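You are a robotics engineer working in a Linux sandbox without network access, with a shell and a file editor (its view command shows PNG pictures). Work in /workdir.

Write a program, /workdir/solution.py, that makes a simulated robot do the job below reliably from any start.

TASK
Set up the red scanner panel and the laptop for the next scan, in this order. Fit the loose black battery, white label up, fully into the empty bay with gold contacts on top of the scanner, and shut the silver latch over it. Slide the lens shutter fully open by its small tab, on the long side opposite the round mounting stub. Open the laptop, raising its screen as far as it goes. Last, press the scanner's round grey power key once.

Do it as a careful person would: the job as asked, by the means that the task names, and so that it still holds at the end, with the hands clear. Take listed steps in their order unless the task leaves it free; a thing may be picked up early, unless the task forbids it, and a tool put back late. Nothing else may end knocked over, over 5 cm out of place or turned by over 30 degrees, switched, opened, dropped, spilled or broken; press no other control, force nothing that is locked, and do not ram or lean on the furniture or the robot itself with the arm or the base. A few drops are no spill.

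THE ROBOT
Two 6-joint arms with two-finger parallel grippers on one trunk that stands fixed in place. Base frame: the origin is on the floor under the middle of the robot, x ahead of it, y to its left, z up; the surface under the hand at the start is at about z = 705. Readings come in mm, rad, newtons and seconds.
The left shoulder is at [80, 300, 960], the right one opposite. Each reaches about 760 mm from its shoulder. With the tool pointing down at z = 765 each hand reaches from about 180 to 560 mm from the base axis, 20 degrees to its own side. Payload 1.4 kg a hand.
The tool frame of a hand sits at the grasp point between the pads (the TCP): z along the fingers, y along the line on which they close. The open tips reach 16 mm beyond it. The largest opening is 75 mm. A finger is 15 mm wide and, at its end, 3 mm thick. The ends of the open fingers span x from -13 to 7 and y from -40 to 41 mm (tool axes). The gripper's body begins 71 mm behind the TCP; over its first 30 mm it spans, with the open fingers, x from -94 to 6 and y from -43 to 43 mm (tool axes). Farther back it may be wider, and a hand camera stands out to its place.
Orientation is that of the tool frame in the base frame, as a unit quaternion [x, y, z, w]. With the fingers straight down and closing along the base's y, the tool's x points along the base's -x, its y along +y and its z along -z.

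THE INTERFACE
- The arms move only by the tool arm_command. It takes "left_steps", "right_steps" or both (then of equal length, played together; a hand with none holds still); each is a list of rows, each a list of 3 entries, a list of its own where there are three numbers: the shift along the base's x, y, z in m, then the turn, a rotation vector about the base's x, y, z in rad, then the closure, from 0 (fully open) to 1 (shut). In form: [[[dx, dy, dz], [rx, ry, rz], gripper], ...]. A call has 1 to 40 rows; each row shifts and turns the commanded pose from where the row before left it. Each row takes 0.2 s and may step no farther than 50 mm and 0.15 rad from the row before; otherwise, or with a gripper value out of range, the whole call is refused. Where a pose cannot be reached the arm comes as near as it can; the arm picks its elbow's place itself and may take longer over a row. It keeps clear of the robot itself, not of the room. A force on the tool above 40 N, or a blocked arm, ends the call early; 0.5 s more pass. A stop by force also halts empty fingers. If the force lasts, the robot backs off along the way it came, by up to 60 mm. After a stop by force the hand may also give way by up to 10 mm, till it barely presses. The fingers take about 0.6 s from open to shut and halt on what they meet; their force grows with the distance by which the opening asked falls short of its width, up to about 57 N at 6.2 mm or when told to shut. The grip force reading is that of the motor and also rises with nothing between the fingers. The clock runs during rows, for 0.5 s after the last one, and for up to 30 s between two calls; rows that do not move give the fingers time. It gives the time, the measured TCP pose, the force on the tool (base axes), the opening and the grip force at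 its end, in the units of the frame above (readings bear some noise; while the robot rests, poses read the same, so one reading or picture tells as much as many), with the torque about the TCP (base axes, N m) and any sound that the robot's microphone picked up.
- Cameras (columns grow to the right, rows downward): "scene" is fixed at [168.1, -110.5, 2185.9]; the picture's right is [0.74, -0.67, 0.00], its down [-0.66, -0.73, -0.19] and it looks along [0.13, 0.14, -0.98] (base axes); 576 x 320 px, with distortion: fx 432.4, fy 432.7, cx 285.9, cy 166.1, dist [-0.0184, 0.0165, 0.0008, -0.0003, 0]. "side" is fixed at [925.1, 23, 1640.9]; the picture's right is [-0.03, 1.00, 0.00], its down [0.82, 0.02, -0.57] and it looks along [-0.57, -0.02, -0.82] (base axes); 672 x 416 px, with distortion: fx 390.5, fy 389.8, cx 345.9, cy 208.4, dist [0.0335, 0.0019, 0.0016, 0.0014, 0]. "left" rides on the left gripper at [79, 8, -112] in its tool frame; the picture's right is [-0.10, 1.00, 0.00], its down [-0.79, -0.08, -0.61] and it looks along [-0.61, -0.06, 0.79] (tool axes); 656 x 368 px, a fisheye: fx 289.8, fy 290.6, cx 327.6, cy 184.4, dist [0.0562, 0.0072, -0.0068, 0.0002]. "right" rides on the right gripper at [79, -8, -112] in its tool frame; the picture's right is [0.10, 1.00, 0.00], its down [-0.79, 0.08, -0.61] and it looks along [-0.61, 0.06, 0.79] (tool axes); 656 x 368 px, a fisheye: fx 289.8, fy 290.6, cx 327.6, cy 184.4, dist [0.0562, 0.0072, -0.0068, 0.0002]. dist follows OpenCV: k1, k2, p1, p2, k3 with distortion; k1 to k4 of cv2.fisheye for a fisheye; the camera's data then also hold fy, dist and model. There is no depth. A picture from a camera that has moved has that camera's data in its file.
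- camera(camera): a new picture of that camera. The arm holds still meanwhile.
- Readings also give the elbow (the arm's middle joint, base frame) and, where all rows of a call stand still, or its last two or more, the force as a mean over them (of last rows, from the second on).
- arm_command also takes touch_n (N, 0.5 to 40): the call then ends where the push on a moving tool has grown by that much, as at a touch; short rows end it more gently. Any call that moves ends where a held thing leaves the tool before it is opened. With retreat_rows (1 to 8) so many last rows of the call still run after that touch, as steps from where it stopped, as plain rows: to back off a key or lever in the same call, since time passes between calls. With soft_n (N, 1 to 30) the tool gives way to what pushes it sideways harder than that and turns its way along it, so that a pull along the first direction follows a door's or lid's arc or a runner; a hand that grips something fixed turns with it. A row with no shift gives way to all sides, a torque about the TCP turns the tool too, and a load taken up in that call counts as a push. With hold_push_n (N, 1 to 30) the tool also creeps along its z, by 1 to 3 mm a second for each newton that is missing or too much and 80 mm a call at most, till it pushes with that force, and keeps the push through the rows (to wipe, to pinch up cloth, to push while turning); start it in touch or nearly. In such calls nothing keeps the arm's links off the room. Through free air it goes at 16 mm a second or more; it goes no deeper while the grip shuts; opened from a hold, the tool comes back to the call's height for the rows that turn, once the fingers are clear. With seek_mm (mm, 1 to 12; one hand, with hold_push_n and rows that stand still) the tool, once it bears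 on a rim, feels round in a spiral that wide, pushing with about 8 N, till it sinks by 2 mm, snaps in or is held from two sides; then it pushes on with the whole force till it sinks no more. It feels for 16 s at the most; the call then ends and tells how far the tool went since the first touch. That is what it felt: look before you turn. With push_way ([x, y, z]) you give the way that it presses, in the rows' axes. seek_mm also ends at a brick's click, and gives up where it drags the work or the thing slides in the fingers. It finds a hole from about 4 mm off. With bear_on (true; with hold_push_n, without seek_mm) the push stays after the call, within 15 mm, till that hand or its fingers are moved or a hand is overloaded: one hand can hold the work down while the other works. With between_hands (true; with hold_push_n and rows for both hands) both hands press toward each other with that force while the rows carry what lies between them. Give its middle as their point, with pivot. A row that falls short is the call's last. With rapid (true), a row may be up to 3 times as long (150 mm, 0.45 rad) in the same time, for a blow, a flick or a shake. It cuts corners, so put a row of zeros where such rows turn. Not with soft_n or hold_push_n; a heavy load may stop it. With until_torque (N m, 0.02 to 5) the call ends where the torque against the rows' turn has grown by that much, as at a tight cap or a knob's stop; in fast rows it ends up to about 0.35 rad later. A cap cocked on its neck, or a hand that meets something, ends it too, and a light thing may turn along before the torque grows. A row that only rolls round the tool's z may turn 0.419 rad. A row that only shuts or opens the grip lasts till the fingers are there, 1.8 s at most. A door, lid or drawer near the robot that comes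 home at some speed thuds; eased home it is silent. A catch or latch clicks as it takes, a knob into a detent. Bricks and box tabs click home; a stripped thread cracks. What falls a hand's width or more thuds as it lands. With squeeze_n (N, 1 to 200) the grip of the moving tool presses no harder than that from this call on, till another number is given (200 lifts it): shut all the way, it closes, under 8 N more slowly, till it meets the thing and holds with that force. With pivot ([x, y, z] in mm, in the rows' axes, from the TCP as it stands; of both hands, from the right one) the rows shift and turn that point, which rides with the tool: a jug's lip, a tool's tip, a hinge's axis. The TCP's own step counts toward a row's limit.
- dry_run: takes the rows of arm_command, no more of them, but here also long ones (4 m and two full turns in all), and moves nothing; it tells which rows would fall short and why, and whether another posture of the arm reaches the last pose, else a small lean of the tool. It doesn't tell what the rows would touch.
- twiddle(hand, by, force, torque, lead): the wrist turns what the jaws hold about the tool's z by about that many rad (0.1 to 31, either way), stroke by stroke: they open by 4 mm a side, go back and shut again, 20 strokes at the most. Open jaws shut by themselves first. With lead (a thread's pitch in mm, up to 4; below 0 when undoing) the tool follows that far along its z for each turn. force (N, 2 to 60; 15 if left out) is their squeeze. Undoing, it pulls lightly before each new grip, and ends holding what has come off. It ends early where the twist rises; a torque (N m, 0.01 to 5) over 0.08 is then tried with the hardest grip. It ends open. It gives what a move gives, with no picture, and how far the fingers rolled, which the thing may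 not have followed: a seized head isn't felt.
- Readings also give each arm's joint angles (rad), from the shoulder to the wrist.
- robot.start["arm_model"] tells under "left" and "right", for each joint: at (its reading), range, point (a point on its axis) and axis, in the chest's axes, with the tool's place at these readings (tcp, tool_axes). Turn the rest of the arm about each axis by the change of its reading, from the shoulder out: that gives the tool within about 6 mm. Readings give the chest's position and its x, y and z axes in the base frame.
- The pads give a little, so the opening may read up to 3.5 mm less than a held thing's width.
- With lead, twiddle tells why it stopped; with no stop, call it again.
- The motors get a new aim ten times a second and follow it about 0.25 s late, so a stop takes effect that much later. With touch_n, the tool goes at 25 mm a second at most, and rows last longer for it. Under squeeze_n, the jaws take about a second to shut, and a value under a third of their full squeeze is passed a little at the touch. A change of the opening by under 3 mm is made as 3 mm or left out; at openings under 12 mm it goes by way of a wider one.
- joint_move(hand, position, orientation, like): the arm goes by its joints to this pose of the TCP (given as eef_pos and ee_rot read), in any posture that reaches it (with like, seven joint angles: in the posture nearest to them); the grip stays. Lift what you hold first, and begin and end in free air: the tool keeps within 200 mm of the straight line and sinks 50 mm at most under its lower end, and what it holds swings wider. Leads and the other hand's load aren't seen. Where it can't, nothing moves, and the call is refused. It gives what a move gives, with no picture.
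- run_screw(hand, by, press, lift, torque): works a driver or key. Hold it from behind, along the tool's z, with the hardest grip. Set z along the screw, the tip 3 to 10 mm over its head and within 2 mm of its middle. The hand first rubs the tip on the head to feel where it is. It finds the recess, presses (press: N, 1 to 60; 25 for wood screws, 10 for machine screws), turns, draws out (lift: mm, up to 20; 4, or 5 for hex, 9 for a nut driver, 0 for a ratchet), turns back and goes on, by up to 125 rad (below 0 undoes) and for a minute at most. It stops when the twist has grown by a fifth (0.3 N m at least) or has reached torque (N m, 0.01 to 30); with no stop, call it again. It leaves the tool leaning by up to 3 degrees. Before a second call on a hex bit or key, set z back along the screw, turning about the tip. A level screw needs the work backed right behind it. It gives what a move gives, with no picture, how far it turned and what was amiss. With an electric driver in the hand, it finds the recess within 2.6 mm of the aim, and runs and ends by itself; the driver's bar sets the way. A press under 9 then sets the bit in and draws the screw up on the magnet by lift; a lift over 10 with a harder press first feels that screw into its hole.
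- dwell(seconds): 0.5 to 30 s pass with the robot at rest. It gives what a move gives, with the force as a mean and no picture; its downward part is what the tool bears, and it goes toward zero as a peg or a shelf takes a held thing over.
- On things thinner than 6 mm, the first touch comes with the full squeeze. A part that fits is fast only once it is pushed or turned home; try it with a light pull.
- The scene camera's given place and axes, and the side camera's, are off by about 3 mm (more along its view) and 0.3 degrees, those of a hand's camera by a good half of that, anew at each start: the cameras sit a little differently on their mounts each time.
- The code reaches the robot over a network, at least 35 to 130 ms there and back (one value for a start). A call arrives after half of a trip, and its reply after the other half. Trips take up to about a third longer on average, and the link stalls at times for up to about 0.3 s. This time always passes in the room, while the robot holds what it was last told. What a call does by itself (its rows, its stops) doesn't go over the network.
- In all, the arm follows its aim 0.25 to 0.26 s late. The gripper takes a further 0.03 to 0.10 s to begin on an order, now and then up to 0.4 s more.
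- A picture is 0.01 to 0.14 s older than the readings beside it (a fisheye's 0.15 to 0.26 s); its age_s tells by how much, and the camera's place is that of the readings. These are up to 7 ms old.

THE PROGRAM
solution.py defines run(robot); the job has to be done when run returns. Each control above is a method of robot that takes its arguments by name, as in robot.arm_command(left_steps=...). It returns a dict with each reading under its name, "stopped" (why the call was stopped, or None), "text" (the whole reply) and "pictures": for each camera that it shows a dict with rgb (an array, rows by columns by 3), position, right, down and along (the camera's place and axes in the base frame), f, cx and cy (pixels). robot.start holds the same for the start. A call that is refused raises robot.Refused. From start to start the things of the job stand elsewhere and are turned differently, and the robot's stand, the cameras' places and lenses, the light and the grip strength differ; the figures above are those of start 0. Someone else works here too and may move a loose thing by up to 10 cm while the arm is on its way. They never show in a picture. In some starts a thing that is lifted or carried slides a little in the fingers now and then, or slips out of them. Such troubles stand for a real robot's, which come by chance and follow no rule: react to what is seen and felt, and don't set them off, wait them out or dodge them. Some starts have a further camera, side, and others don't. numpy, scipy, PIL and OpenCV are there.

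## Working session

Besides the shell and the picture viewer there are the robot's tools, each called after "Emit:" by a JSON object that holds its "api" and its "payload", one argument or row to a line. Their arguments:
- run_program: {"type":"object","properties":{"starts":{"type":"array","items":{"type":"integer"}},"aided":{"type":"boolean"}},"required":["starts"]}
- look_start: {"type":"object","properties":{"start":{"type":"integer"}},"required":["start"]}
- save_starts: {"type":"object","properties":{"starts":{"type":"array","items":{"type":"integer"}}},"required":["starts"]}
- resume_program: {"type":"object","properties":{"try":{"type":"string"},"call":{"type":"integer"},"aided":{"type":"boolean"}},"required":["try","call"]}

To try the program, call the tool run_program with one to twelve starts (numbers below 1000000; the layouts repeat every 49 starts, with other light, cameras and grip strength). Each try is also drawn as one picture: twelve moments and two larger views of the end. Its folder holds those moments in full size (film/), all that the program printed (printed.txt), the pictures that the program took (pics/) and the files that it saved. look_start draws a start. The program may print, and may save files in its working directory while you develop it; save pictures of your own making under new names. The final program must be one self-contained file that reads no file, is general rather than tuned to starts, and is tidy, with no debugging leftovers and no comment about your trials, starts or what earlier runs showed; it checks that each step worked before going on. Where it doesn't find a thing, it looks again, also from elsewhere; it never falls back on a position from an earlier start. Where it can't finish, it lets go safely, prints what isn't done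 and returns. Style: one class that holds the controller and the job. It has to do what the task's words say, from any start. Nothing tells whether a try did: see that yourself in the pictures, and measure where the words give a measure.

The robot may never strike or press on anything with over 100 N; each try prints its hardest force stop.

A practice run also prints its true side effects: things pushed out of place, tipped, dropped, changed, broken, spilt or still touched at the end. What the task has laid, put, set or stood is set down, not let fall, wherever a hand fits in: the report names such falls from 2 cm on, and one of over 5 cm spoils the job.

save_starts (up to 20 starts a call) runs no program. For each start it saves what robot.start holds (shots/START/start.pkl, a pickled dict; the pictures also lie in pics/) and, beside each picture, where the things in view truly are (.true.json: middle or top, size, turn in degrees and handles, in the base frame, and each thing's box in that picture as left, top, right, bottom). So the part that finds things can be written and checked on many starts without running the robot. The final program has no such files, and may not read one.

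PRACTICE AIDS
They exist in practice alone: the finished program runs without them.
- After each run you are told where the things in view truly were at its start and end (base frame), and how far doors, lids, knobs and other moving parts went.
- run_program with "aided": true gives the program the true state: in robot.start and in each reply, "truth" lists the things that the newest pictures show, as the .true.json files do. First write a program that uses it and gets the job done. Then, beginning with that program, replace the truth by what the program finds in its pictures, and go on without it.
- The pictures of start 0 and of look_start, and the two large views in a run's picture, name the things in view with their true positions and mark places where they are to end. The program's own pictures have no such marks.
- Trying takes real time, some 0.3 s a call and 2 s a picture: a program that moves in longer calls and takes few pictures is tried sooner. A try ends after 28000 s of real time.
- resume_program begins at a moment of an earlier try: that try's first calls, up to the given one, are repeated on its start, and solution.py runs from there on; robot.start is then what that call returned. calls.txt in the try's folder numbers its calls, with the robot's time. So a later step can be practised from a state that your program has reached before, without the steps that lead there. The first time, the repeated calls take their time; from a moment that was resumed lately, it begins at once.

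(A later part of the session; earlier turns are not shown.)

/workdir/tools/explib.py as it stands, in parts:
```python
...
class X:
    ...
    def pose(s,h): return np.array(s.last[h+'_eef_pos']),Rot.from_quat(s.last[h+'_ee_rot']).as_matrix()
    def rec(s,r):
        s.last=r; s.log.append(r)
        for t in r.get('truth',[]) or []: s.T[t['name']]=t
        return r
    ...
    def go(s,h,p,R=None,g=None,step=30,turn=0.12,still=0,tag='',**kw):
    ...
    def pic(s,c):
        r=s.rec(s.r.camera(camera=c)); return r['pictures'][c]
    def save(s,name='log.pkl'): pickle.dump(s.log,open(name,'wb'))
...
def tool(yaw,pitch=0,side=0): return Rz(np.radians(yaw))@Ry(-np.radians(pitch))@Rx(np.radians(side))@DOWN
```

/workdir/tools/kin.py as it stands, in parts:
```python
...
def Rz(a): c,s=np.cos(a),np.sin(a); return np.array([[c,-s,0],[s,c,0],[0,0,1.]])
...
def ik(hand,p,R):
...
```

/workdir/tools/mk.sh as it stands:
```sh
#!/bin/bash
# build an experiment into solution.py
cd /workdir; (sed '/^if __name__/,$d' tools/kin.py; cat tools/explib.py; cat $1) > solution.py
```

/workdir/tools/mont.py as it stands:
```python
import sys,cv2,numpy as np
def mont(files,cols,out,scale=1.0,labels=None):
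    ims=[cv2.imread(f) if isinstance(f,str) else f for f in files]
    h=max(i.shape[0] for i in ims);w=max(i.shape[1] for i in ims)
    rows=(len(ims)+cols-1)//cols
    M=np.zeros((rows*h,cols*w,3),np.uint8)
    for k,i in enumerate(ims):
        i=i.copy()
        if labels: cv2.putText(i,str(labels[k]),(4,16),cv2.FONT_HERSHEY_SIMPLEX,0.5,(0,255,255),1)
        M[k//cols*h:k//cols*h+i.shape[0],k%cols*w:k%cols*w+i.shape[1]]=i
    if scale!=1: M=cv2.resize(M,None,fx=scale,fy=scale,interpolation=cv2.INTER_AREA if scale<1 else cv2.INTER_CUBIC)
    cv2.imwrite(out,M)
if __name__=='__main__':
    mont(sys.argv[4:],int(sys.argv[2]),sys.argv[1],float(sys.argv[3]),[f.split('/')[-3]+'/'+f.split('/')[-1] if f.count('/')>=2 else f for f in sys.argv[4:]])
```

```bash
cd /workdir; python3 - <<'E'
import pickle,sys,numpy as np
sys.path.insert(0,'tools'); from kin import *
L=pickle.load(open('runs/004_start10/log.pkl','rb'))
for i,r in enumerate(L):
    t=[l for l in r['text'].split('\n') if not l.startswith(('left_','right_','chest','t:','left joints','right joints'))]
    if t and t!=['taken']: print(i,t,r['left_joint angles'])
DOWN=np.diag([-1.,1,-1])
print(L[17]['left_joint angles'],L[18]['left_joint angles'],L[20]['left_joint angles'])
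print(ik('left',np.array([305,200,780.]),DOWN),ik('left',np.array([305,200,780.]),Rz(-1.05)@DOWN))
print(L[17].keys(), L[17]['pictures'].keys())
E
cd runs/004_start10/pics; python3 ../../../tools/mont.py /workdir/v/a.png 3 1 019_left.png 021_left.png 024_left.png 026_left.png 029_left.png 031_left.png 034_left.png 036_left.png 038_left.png 040_left.png 043_left.png 045_left.png 058_right.png 061_right.png 063_right.png
```

```text
40 ['left hand out of reach, approached as far as the arm can: row 2 (row 2: joint 4 at its end (1 is at the shoulder); short by 8.0 mm and 0.052 rad)'] [0.698, 1.108, 0.0, 0.476, 1.545, 1.571, 0.003]
42 ['left hand out of reach, approached as far as the arm can: row 1 (row 1: joint 4 at its end (1 is at the shoulder); short by 9.0 mm and 0.105 rad)'] [0.696, 1.11, 0.0, 0.489, 1.536, 1.569, -0.012]Traceback (most recent call last):
  File "<stdin>", line 8, in <module>
KeyError: 'left_joint angles'
```

View /workdir/v/a.png

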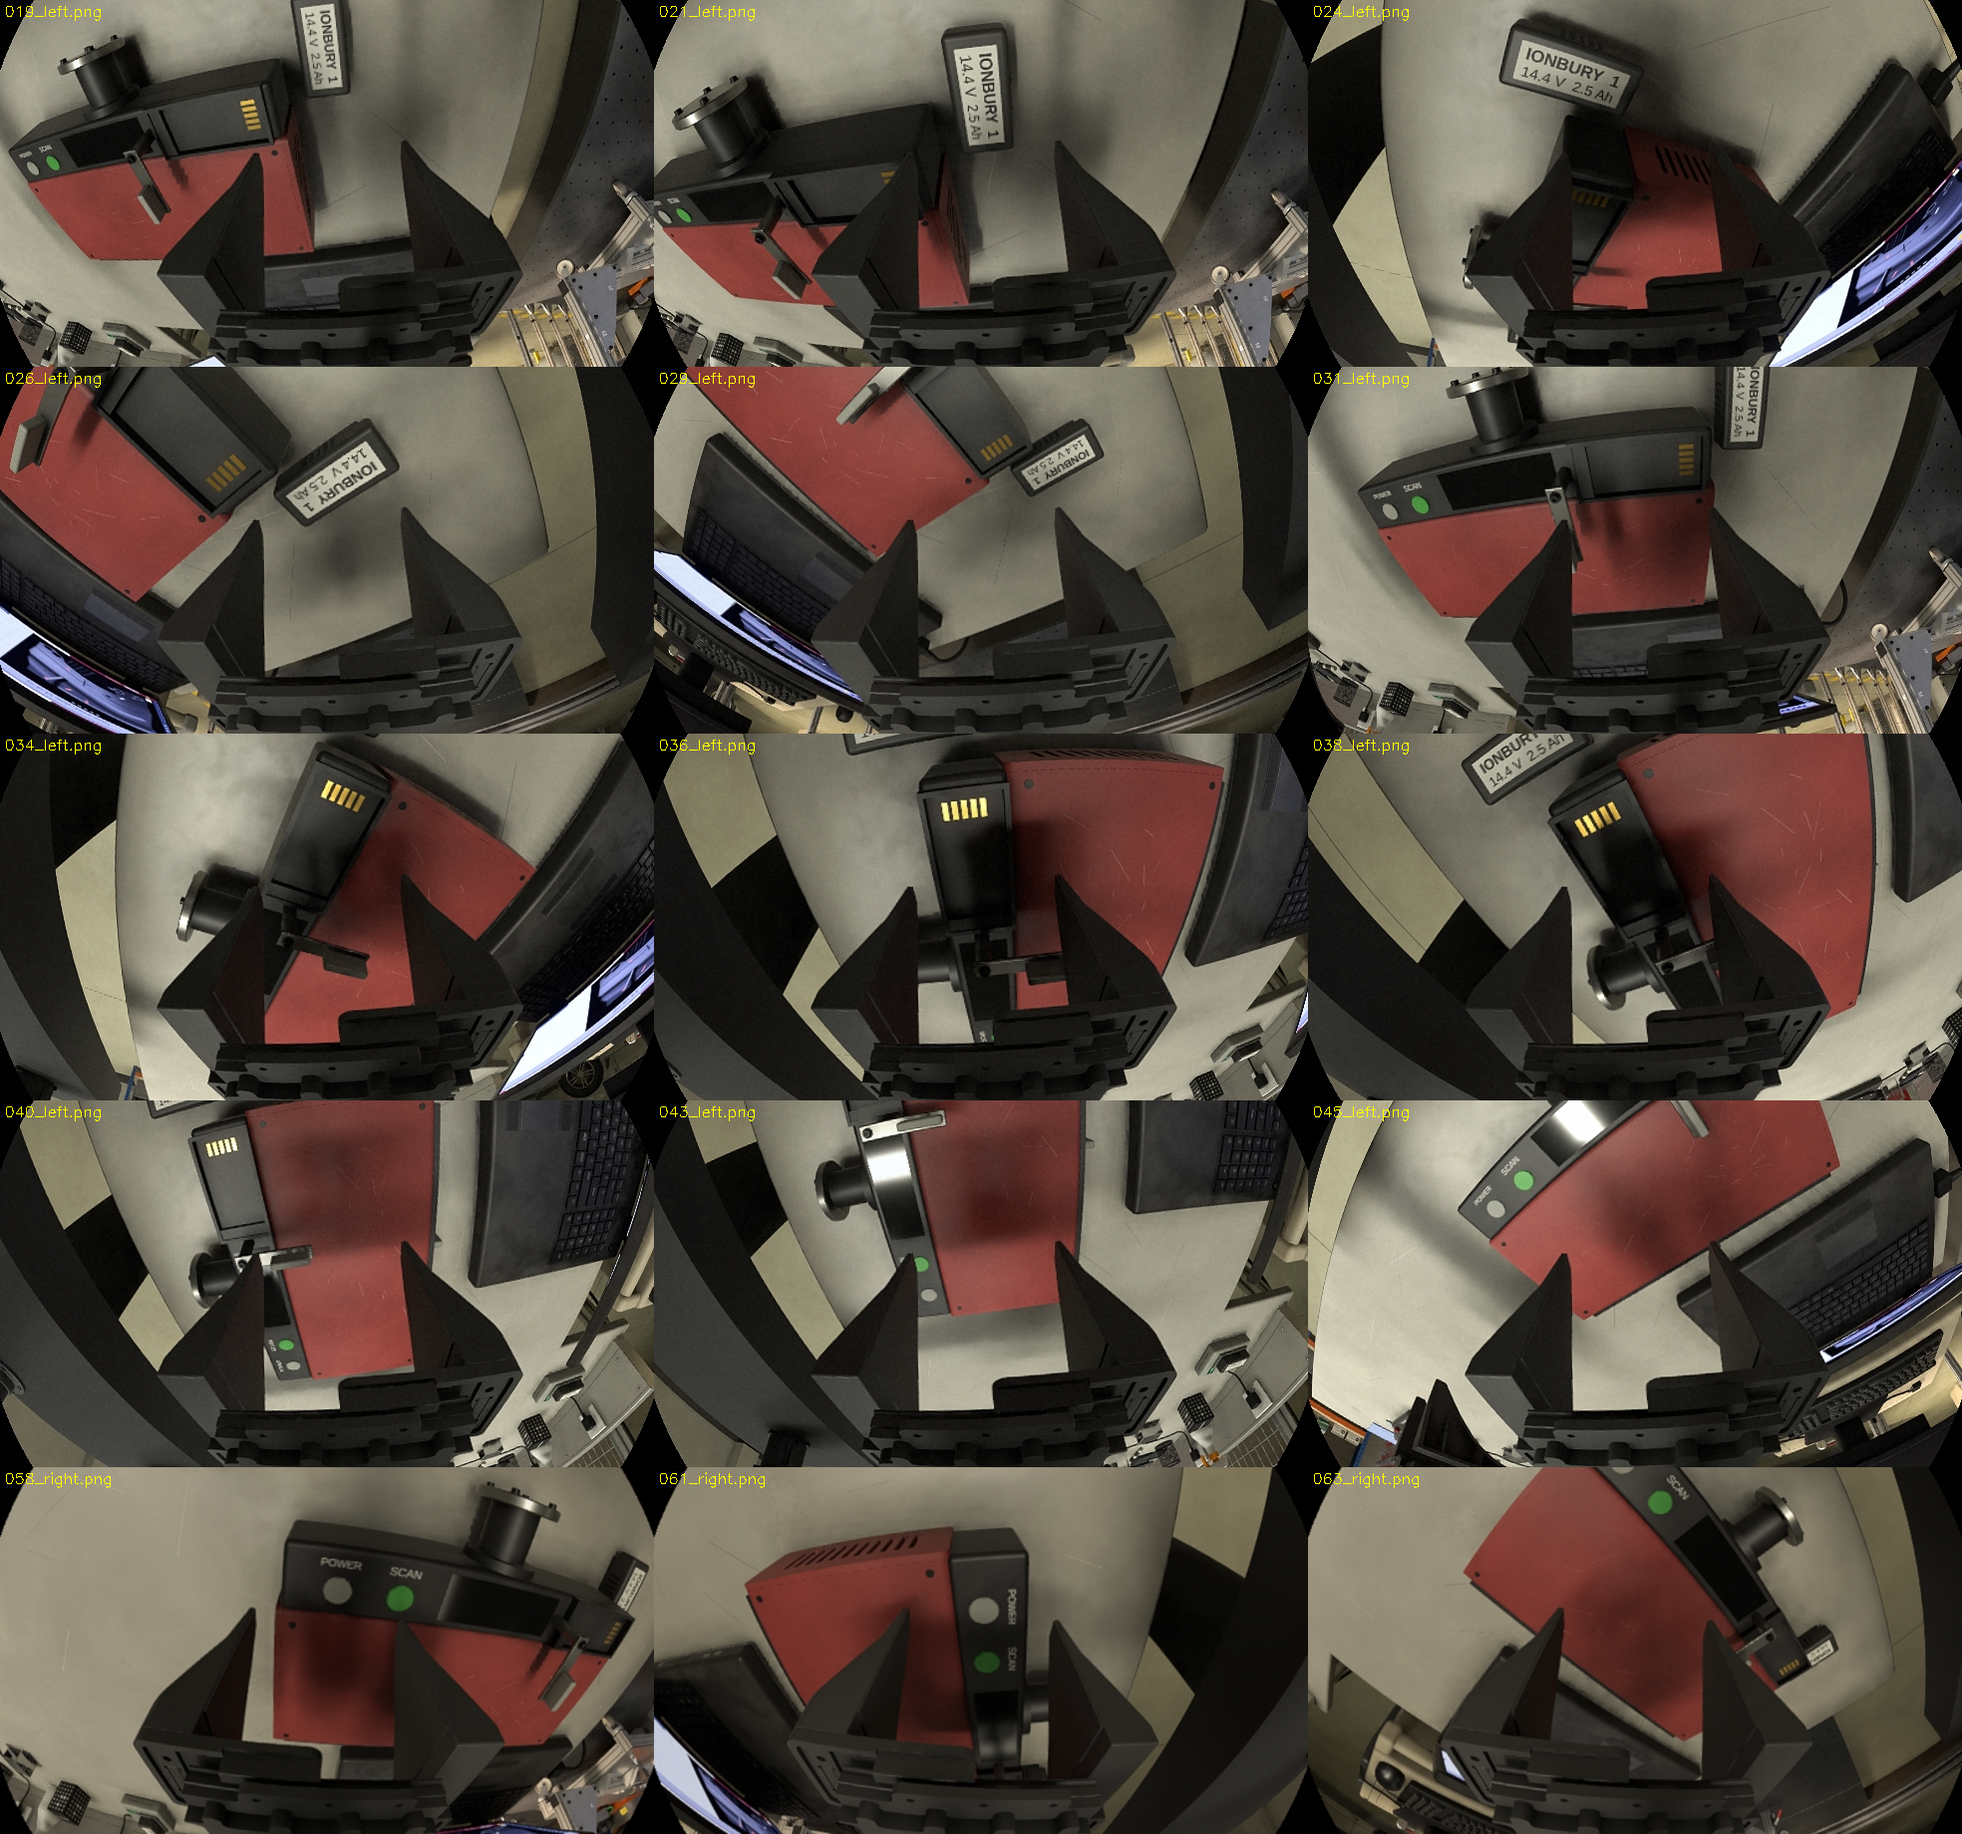

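```bash
cd /workdir; cat > tools/zoom.py <<'E'
import sys,cv2,numpy as np
sys.path.insert(0,'/workdir/tools')
from mont import mont
def z(f,x0,y0,w,h,k=4,g=0.5):
    im=cv2.imread(f) if isinstance(f,str) else f
    cr=im[y0:y0+h,x0:x0+w]; cr=(255*(cr/255.)**g).astype(np.uint8)
    return cv2.resize(cr,None,fx=k,fy=k,interpolation=cv2.INTER_CUBIC)
E
python3 - <<'E'
import sys; sys.path.insert(0,'tools')
from zoom import *
d='runs/004_start10/pics/'
mont([z(d+'026_left.png',70,0,340,180,3),z(d+'034_left.png',160,0,340,260,3)[:540],z(d+'024_left.png',170,0,340,180,3),z(d+'031_left.png',150,0,340,180,3)],2,'v/a.png')
E
```

```text
(no output)
```

View /workdir/v/a.png

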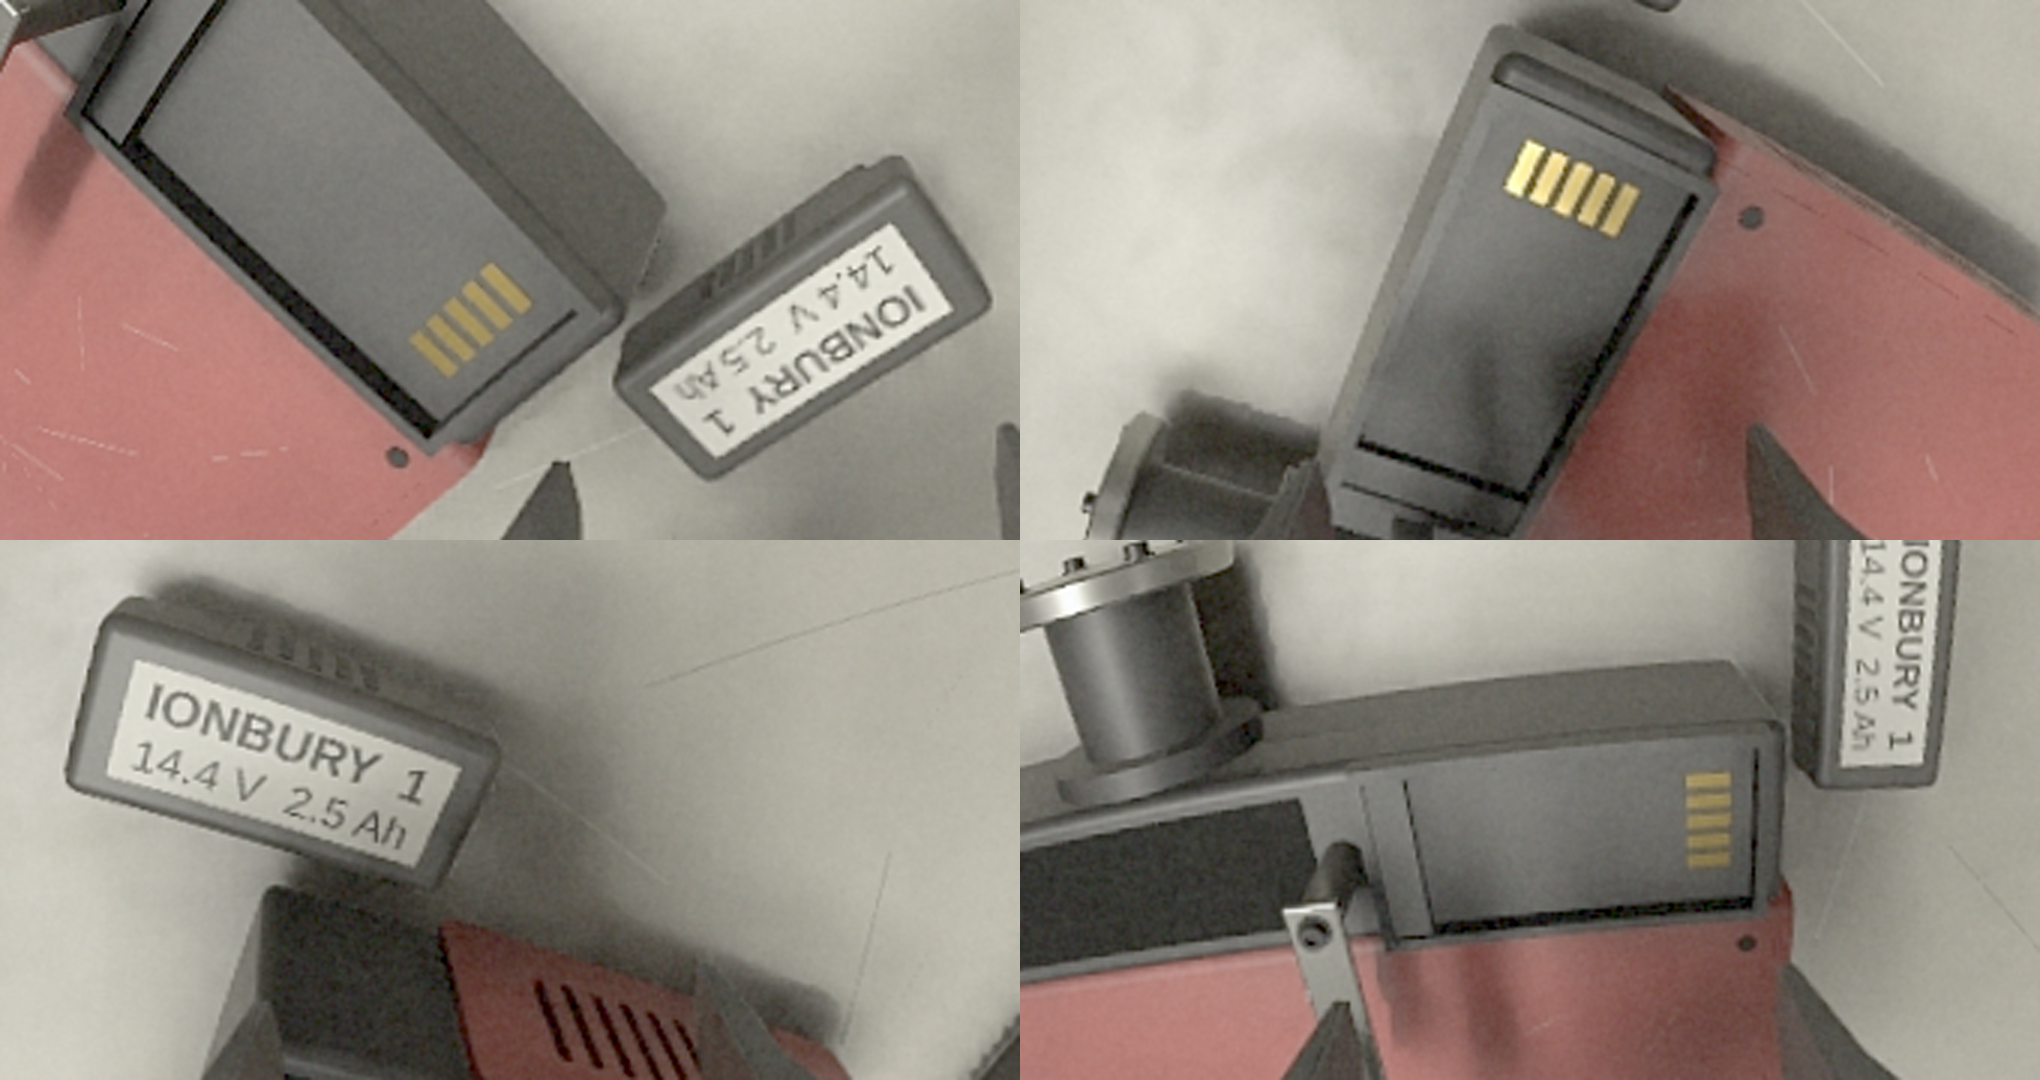

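```bash
cd /workdir; cat > exp/e2.py <<'E'
def run(robot):
    x=X(robot)
    h='left'
    lid=x.T['laptop lid']; piv=np.array(lid['pivot']); ax=np.array(lid['axis']); ax/=np.linalg.norm(ax); n=np.array([ax[1],-ax[0],0]); up=np.array([0,0,1.])
    def st(tag=''):
        x.pic('scene'); print('   ',tag,'lid',x.T['laptop lid']['now'],'laptop',x.T['laptop']['centre'],x.T['laptop']['yaw'],'q',x.last[h+'_joint angles'] if h+'_joint angles' in x.last else '')
    def tip(r,a,y=140): a=np.radians(a); return piv+ax*y-n*r*np.cos(a)+up*r*np.sin(a)
    for g in (0.5,1):
        x.go(h,[400,300,890],tool(0),g=g,still=3); x.pic(h)
    x.go(h,[450,290,900],tool(0,45)); x.pic(h)
    x.go(h,[540,290,880],tool(0,75)); x.pic(h); x.pic('right')
    def at(p,pitch,**kw):
        R=tool(0,pitch); return x.go(h,p-R[:,2]*16,R,**kw)
    at(tip(300,22),80); x.pic(h)
    at(tip(245,22),80,step=15); x.pic(h); st()
    for a,pitch in [(30,80),(38,85),(46,85),(54,90),(62,90),(70,90),(78,90)]:
        at(tip(245,a),pitch,step=10,tag=str(a)); st()
    x.pic(h)
    for p in ([830,290,970],[845,290,960],[855,290,950]):
        at(np.array(p),90,step=5); st()
    x.pic(h)
    at(np.array([780,290,950]),90); st(); x.rec(robot.dwell(seconds=3)); st()
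    x.pic(h); x.pic('side')
    x.go(h,[500,290,950],tool(0,70)); x.pic(h)
    x.save()
E
tools/mk.sh exp/e2.py
```

```text
(no output)
```

Emit:
{"api": "run_program", "payload": {
  "starts": [0],
  "aided": true
}}

```text
start 0: the program ran to its end; ended at 36 s after 44 calls; force stops 0; side effects: none; picture: runs/005_start0/film.png
truly, at the start (base frame, mm): red scanner panel middle [337.0, -48.0, 755.0], turned -78.0 degrees; battery latch middle [386.0, -25.0, 811.0], turned to 90.0 degrees (shut 0.0, open 90.0); lens shutter middle [350.0, -174.0, 742.0], slid to 0.0 (shut 0.0, open 34.0); laptop lid middle [737.0, 140.0, 815.0], turned to 30.0 degrees (shut 0.0, open 110.0); scanner power key middle [209.0, -35.0, 775.0], slid to -0.0 (shut 0.0, open 2.0); battery pack middle [300.0, 200.0, 720.0], turned -90.0 degrees; scanner scan key middle [248.0, -27.0, 775.0], slid to -0.0 (shut 0.0, open 2.0); laptop space key middle [698.0, 196.0, 738.0], slid to -0.0 (shut 0.0, open 2.0); laptop middle [714.0, 168.0, 725.0], turned -87.0 degrees; laptop escape key middle [788.0, 316.0, 738.0], slid to -0.0 (shut 0.0, open 2.0); laptop cord middle [616.0, 431.0, 540.0]; laptop enter key middle [742.0, 60.0, 738.0], slid to -0.0 (shut 0.0, open 2.0)
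truly, at the end (base frame, mm): red scanner panel middle [337.0, -48.0, 755.0], turned -78.0 degrees; battery latch middle [386.0, -25.0, 811.0], turned to 90.0 degrees (shut 0.0, open 90.0); lens shutter middle [350.0, -174.0, 742.0], slid to 0.0 (shut 0.0, open 34.0); laptop lid middle [858.0, 145.0, 881.0], turned to 91.4 degrees (shut 0.0, open 110.0); scanner power key middle [209.0, -35.0, 775.0], slid to -0.0 (shut 0.0, open 2.0); laptop space key middle [698.0, 196.0, 738.0], slid to -0.0 (shut 0.0, open 2.0); battery pack middle [300.0, 200.0, 720.0], turned -90.0 degrees; scanner scan key middle [248.0, -27.0, 775.0], slid to -0.0 (shut 0.0, open 2.0); laptop middle [714.0, 169.0, 725.0], turned -87.0 degrees; laptop escape key middle [788.0, 316.0, 738.0], slid to -0.0 (shut 0.0, open 2.0); laptop enter key middle [742.0, 60.0, 738.0], slid to -0.0 (shut 0.0, open 2.0)
truly, parts that move: battery latch turns from 0 (shut) to 90 (open) degrees: 90 at the start, 90 to 90 on the way, 90 at the end; lens shutter slides from 0 (shut) to 34 (open) mm: 0 at the start, 0 to 0 on the way, 0 at the end; laptop lid turns from 0 (shut) to 110 (open) degrees: 30 at the start, 30 to 91.4 on the way, 91.4 at the end; scanner power key slides from 0 (shut) to 2 (open) mm: -0 at the start, -0 to -0 on the way, -0 at the end; scanner scan key slides from 0 (shut) to 2 (open) mm: -0 at the start, -0 to -0 on the way, -0 at the end; laptop space key slides from 0 (shut) to 2 (open) mm: -0 at the start, -0 to -0 on the way, -0 at the end; laptop escape key slides from 0 (shut) to 2 (open) mm: -0 at the start, -0 to -0 on the way, -0 at the end; laptop enter key slides from 0 (shut) to 2 (open) mm: -0 at the start, -0 to -0 on the way, -0 at the end
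[-0.1 -0.8  0.1] F [-3.9, -0.8, 2.5] T [0.0, -0.06, 0.05] w 0.0 43.5 stop None
     lid 30.0 laptop [714.0, 168.0, 725.0] -87.0 q 
30 left t 12.1 pos [611.1 273.1 853.2] err [ -7.2  -1.1 -17.1] rot [0.1 2.  0.2] F [-2.0, -0.7, -4.3] T [-0.01, -0.19, 0.09] w 0.0 44.6 stop None
     lid 30.0 laptop [714.0, 168.0, 725.0] -87.0 q 
38 left t 13.8 pos [611.7 273.6 853.3] err [-25.5  -1.6 -43.9] rot [0.2 7.3 0.1] F [-22.2, -0.1, 2.1] T [-0.03, -0.6, 0.06] w 0.0 44.1 stop None
     lid 30.0 laptop [714.0, 168.0, 725.0] -87.0 q 
46 left t 15.3 pos [642.8 274.2 881.4] err [-17.3  -2.1 -41.2] rot [0.2 6.6 0.3] F [-10.8, -1.7, -2.0] T [-0.03, -0.45, 0.12] w 0.0 43.9 stop None
     lid 39.3 laptop [714.0, 169.0, 725.0] -87.0 q 
54 left t 16.9 pos [670.5 275.2 908.2] err [-15.7  -2.4 -35. ] rot [0.2 6.6 0.2] F [-13.6, -0.3, 1.4] T [-0.05, -0.17, 0.1] w 0.0 44.0 stop None
     lid 46.8 laptop [714.0, 169.0, 725.0] -87.0 q 
62 left t 18.5 pos [697.2 275.9 910.3] err [-17.9  -3.2 -51. ] rot [ 0.3  9.1 -0. ] F [-14.5, -0.2, -1.4] T [-0.04, -0.2, 0.04] w 0.0 44.0 stop None
     lid 51.9 laptop [714.0, 169.0, 725.0] -87.0 q 
70 left t 20.1 pos [725.6 276.1 911.8] err [-20.7  -4.5 -63.4] rot [ 0.4 11.3 -0.1] F [-11.5, -1.1, -3.0] T [-0.03, -0.12, 0.07] w 0.0 43.3 stop None
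     lid 58.4 laptop [714.0, 169.0, 725.0] -87.0 q 
78 left t 21.7 pos [762.8 278.  930. ] err [-16.3  -4.3 -54.6] rot [ 0.2  9.7 -0.1] F [-19.9, 0.5, -1.5] T [0.01, -0.1, 0.02] w 0.0 44.1 stop None
     lid 70.7 laptop [714.0, 169.0, 725.0] -87.0 q 
 left t 24.2 pos [806.1 280.8 939.5] err [ -7.9  -9.2 -30.5] rot [-0.   5.7 -0.6] F [-19.4, -0.5, 0.1] T [0.01, -0.06, 0.05] w 0.0 43.8 stop None
     lid 84.0 laptop [714.0, 169.0, 725.0] -87.0 q 
 left t 25.9 pos [823.8 281.9 940. ] err [ -5.2  -8.1 -20. ] rot [-0.1  4.  -0.7] F [-22.0, -1.0, 0.9] T [0.0, -0.13, 0.01] w 0.0 43.8 stop None
     lid 89.2 laptop [714.0, 169.0, 725.0] -87.0 q 
 left t 27.3 pos [831.5 282.  940.1] err [-7.5 -8.  -9.9] rot [-0.1  3.  -0.6] F [-7.6, -0.1, 0.6] T [0.01, -0.01, 0.04] w 0.0 43.7 stop None
     lid 91.3 laptop [714.0, 169.0, 725.0] -87.0 q 
 left t 28.8 pos [759.1 284.7 942.8] err [-4.9 -5.3 -7.2] rot [-0.1  1.  -0.6] F [8.7, -1.3, -1.9] T [0.0, 0.04, -0.04] w 0.0 44.1 stop None
     lid 91.4 laptop [714.0, 169.0, 725.0] -87.0 q 
     lid 91.4 laptop [714.0, 169.0, 725.0] -87.0 q 
 left t 35.5 pos [499.6 291.2 953.6] err [-0.4  1.2  3.6] rot [ 0.2 -0.6 -0. ] F [6.4, -0.4, -1.7] T [0.05, -0.07, 0.02] w 0.0 43.6 stop None
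```

```bash
cd /workdir; head -12 runs/005_start0/printed.txt | cut -c1-200; cd runs/005_start0/pics; python3 ../../../tools/mont.py /workdir/v/a.png 3 1 $(ls *left.png *right.png *side.png| grep -v 000_ | sort); cd /workdir; python3 - <<'E'
import pickle
L=pickle.load(open('runs/005_start0/log.pkl','rb'))
for i,r in enumerate(L):
    if 'left_joint angles' in r: print(i,r['left_joint angles'], [l for l in r['text'].split('\n') if not l.startswith(('left_','right_','chest','t:','left joints','right joints'))])
print(L[2].keys())
E
```

```text
 left t 1.4 pos [399.4 302.1 890.8] err [-0.6  2.1  0.8] rot [ 0.5 -0.2  0.3] F [-3.9, 0.7, 0.1] T [0.04, -0.02, 0.0] w 38.1 0.2 stop None
 left t 3.2 pos [399.4 302.  890.8] err [-0.6  2.   0.8] rot [ 0.3 -0.2  0.1] F [-2.9, 0.2, -0.5] T [0.0, -0.01, 0.01] w 0.0 43.5 stop None
 left t 5.4 pos [450.1 290.7 897.7] err [ 0.1  0.7 -2.3] rot [-0.2  0.6 -0.2] F [4.1, 0.4, -0.2] T [-0.03, 0.09, -0.01] w 0.0 43.6 stop None
 left t 7.2 pos [539.8 290.3 883.2] err [-0.2  0.3  3.2] rot [-0.3 -0.2 -0. ] F [-0.6, -1.2, 4.2] T [0.0, 0.16, 0.1] w 0.0 43.9 stop None
 left t 8.8 pos [550.  273.3 859.8] err [-2.4  2.4 -0.4] rot [0.  0.4 0. ] F [-3.8, -0.2, 5.3] T [0.02, 0.12, 0.02] w 0.0 43.9 stop None
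 left t 10.4 pos [602.7 272.2 845.3] err [-0.7 -1.3  5.7] rot [-0.1 -0.8  0.1] F [-3.9, -0.8, 2.5] T [0.0, -0.06, 0.05] w 0.0 43.5 stop None
     lid 30.0 laptop [714.0, 168.0, 725.0] -87.0 q 
30 left t 12.1 pos [611.1 273.1 853.2] err [ -7.2  -1.1 -17.1] rot [0.1 2.  0.2] F [-2.0, -0.7, -4.3] T [-0.01, -0.19, 0.09] w 0.0 44.6 stop None
     lid 30.0 laptop [714.0, 168.0, 725.0] -87.0 q 
38 left t 13.8 pos [611.7 273.6 853.3] err [-25.5  -1.6 -43.9] rot [0.2 7.3 0.1] F [-22.2, -0.1, 2.1] T [-0.03, -0.6, 0.06] w 0.0 44.1 stop None
     lid 30.0 laptop [714.0, 168.0, 725.0] -87.0 q 
46 left t 15.3 pos [642.8 274.2 881.4] err [-17.3  -2.1 -41.2] rot [0.2 6.6 0.3] F [-10.8, -1.7, -2.0] T [-0.03, -0.45, 0.12] w 0.0 43.9 stop None
0 [-0.005, 0.464, 0.0, 1.627, 1.045, 1.58, -0.003] []
1 [-0.003, 0.466, 0.0, 1.604, 1.068, 1.578, 0.002] []
3 [-0.003, 0.466, 0.0, 1.604, 1.068, 1.576, 0.0] []
5 [0.028, 0.052, 0.0, 2.271, 0.044, 1.587, 0.019] []
7 [0.03, 0.414, 0.0, 2.414, -1.0, 1.599, 0.012] []
10 [0.08, 0.588, 0.0, 2.403, -1.237, 1.649, 0.014] []
12 [0.073, 0.752, 0.0, 2.164, -1.185, 1.646, 0.014] []
15 [0.068, 0.71, 0.0, 2.112, -1.04, 1.641, 0.014] []
17 [0.068, 0.709, 0.0, 2.105, -1.025, 1.639, 0.01] []
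19 [0.063, 0.7, 0.0, 1.958, -0.885, 1.637, 0.01] []
21 [0.056, 0.735, 0.0, 1.848, -0.894, 1.632, 0.002] []
23 [0.051, 0.791, 0.0, 1.677, -0.738, 1.621, 0.003] []
25 [0.047, 0.871, 0.0, 1.473, -0.576, 1.614, 0.002] []
27 [0.04, 0.981, 0.0, 1.208, -0.449, 1.609, 0.002] []
30 [0.03, 1.187, 0.0, 0.829, -0.346, 1.588, 0.002] []
32 [0.026, 1.325, 0.0, 0.578, -0.262, 1.585, 0.002] []
34 [0.026, 1.442, 0.0, 0.358, -0.178, 1.587, 0.002] ['left hand out of reach, approached as far as the arm can: row 3 (row 3: the arm is stretched; short by 5.0 mm and 0.0 rad)']
37 [0.024, 0.967, 0.0, 1.337, -0.716, 1.587, 0.002] []
39 [0.024, 0.967, 0.0, 1.337, -0.716, 1.587, 0.002] []
43 [0.03, 0.016, 0.0, 2.428, -0.534, 1.595, 0.007] []
dict_keys(['stopped', 'text', 'taken', 'truth', 'pictures'])
```

View /workdir/v/a.png

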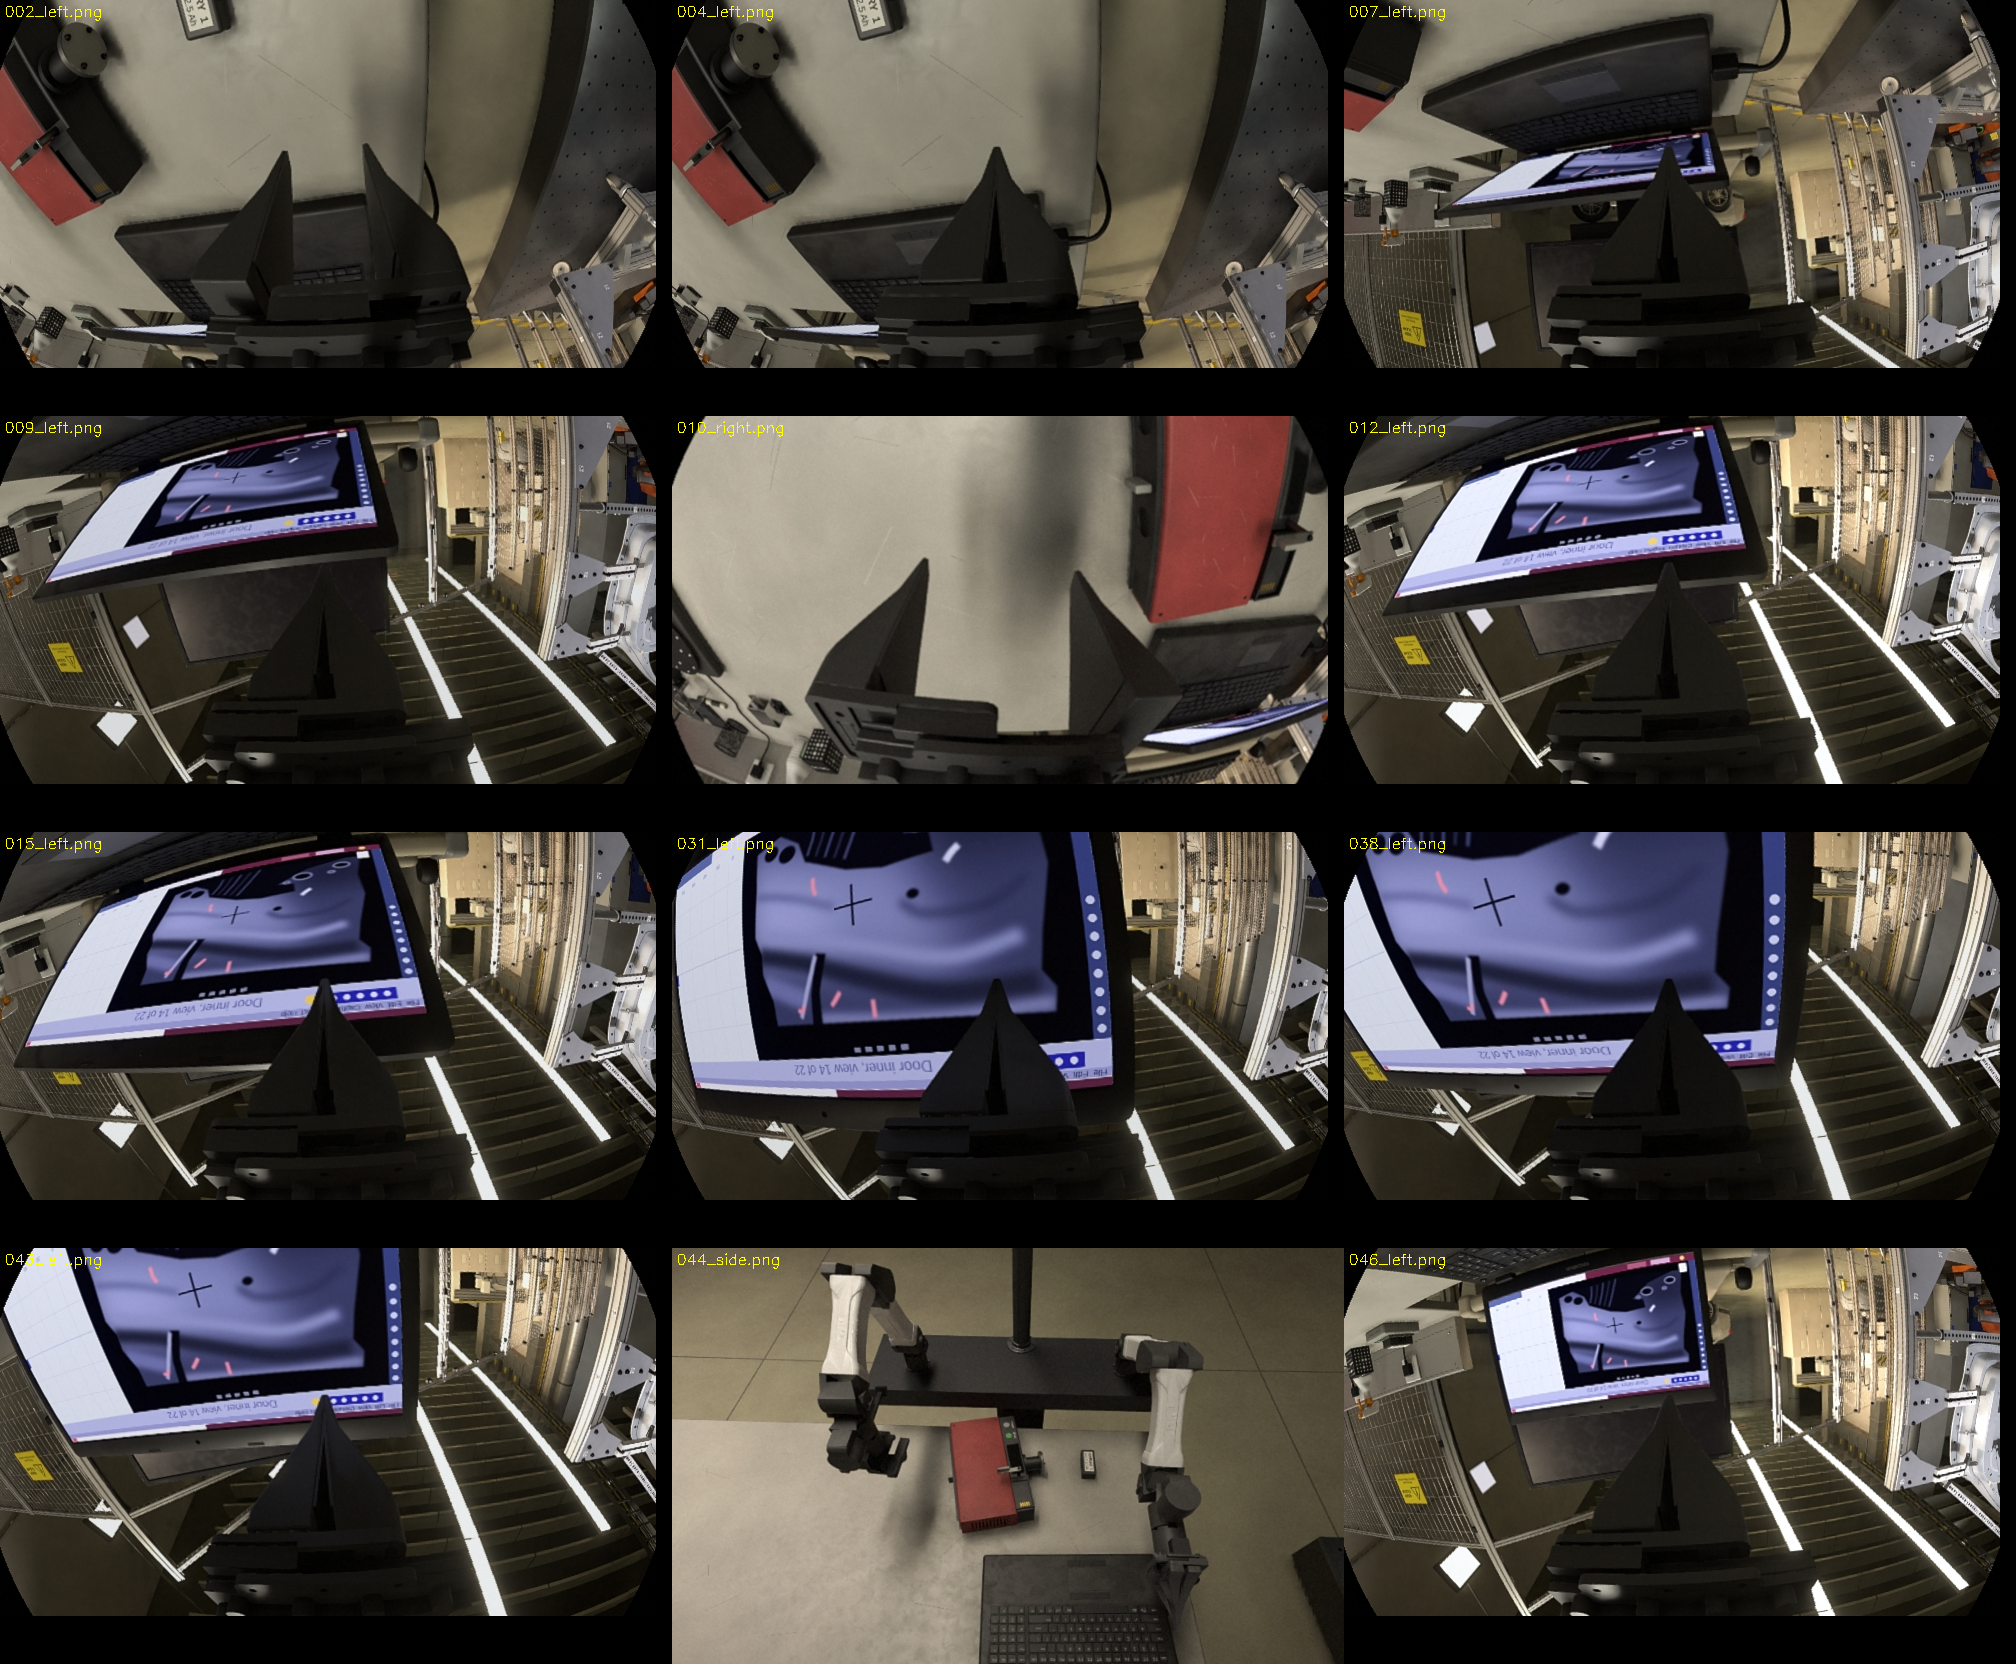

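```bash
cd /workdir; cat > exp/e3.py <<'E'
def run(robot):
    x=X(robot)
    h='left'
    up=np.array([0,0,1.])
    def fr():
        lid=x.T['laptop lid']; piv=np.array(lid['pivot']); ax=np.array(lid['axis']); ax/=np.linalg.norm(ax); return piv,ax,np.array([ax[1],-ax[0],0])
    def st(tag=''):
        x.pic('scene'); print('   ',tag,'lid',x.T['laptop lid']['now'],'laptop',x.T['laptop']['centre'],x.T['laptop']['yaw'],x.T['laptop']['tilt'],'sc',x.T['red scanner panel']['centre'],x.T['red scanner panel']['yaw'])
    piv,ax,n=fr()
    def tip(r,a,y=140): a=np.radians(a); return piv+ax*y-n*r*np.cos(a)+up*r*np.sin(a)
    R=tool(3,60)@Rz(np.radians(90))
    x.go(h,[450,290,920],tool(0,45))
    x.go(h,tip(310,30,160),R); x.pic(h)
    x.go(h,tip(250,30,160),R,step=15); x.pic(h)
    x.go(h,tip(250,30,160),R,g=1,still=3); st()
    for k in range(1,7):
        x.go(h,tip(250,30,160)-n*15*k+up*min(k,2)*12,R,step=8); st()
    x.pic(h); x.pic('side')
    p,_=x.pose(h)
    x.go(h,p,R); x.go(h,p,R,g=0,still=3); st()
    x.go(h,p-R[:,2]*60,R)
    piv,ax,n=fr()
    def at(p,pitch,**kw):
        R=tool(0,pitch); return x.go(h,p-R[:,2]*16,R,**kw)
    x.go(h,tip(330,22,150),tool(0,70),g=1)
    at(tip(235,22,150),80,step=15)
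    for a,pitch in [(45,85),(60,90),(75,90),(90,90),(100,90),(108,90),(114,90),(118,90)]:
        at(tip(235 if a<70 else 200 if a<95 else 170,a,150),pitch,step=10,tag=str(a)); st()
    x.pic(h)
    x.go(h,[480,290,950],tool(0,70),g=0); x.pic(h); st()
    sc=x.T['red scanner panel']; S=Rz(np.radians(sc['yaw'])); c=np.array([sc['centre'][0],sc['centre'][1],705])
    R=tool(sc['yaw']+0)
    g=c+S@[-88,0,40]
    x.go(h,g+[0,0,130],R); x.pic(h)
    x.go(h,g,R,step=15); x.pic(h)
    x.go(h,g,R,g=1,still=3); x.pic(h); x.pic('right')
    for k in range(1,8):
        x.go(h,g+S@[-25*k,0,0],R,step=8); st()
    p,R2=x.pose(h)
    x.go(h,p,R2); x.go(h,p,R2,g=0,still=3)
    x.go(h,p+[0,0,130],R); st()
    x.save()
E
tools/mk.sh exp/e3.py
```

```text
(no output)
```

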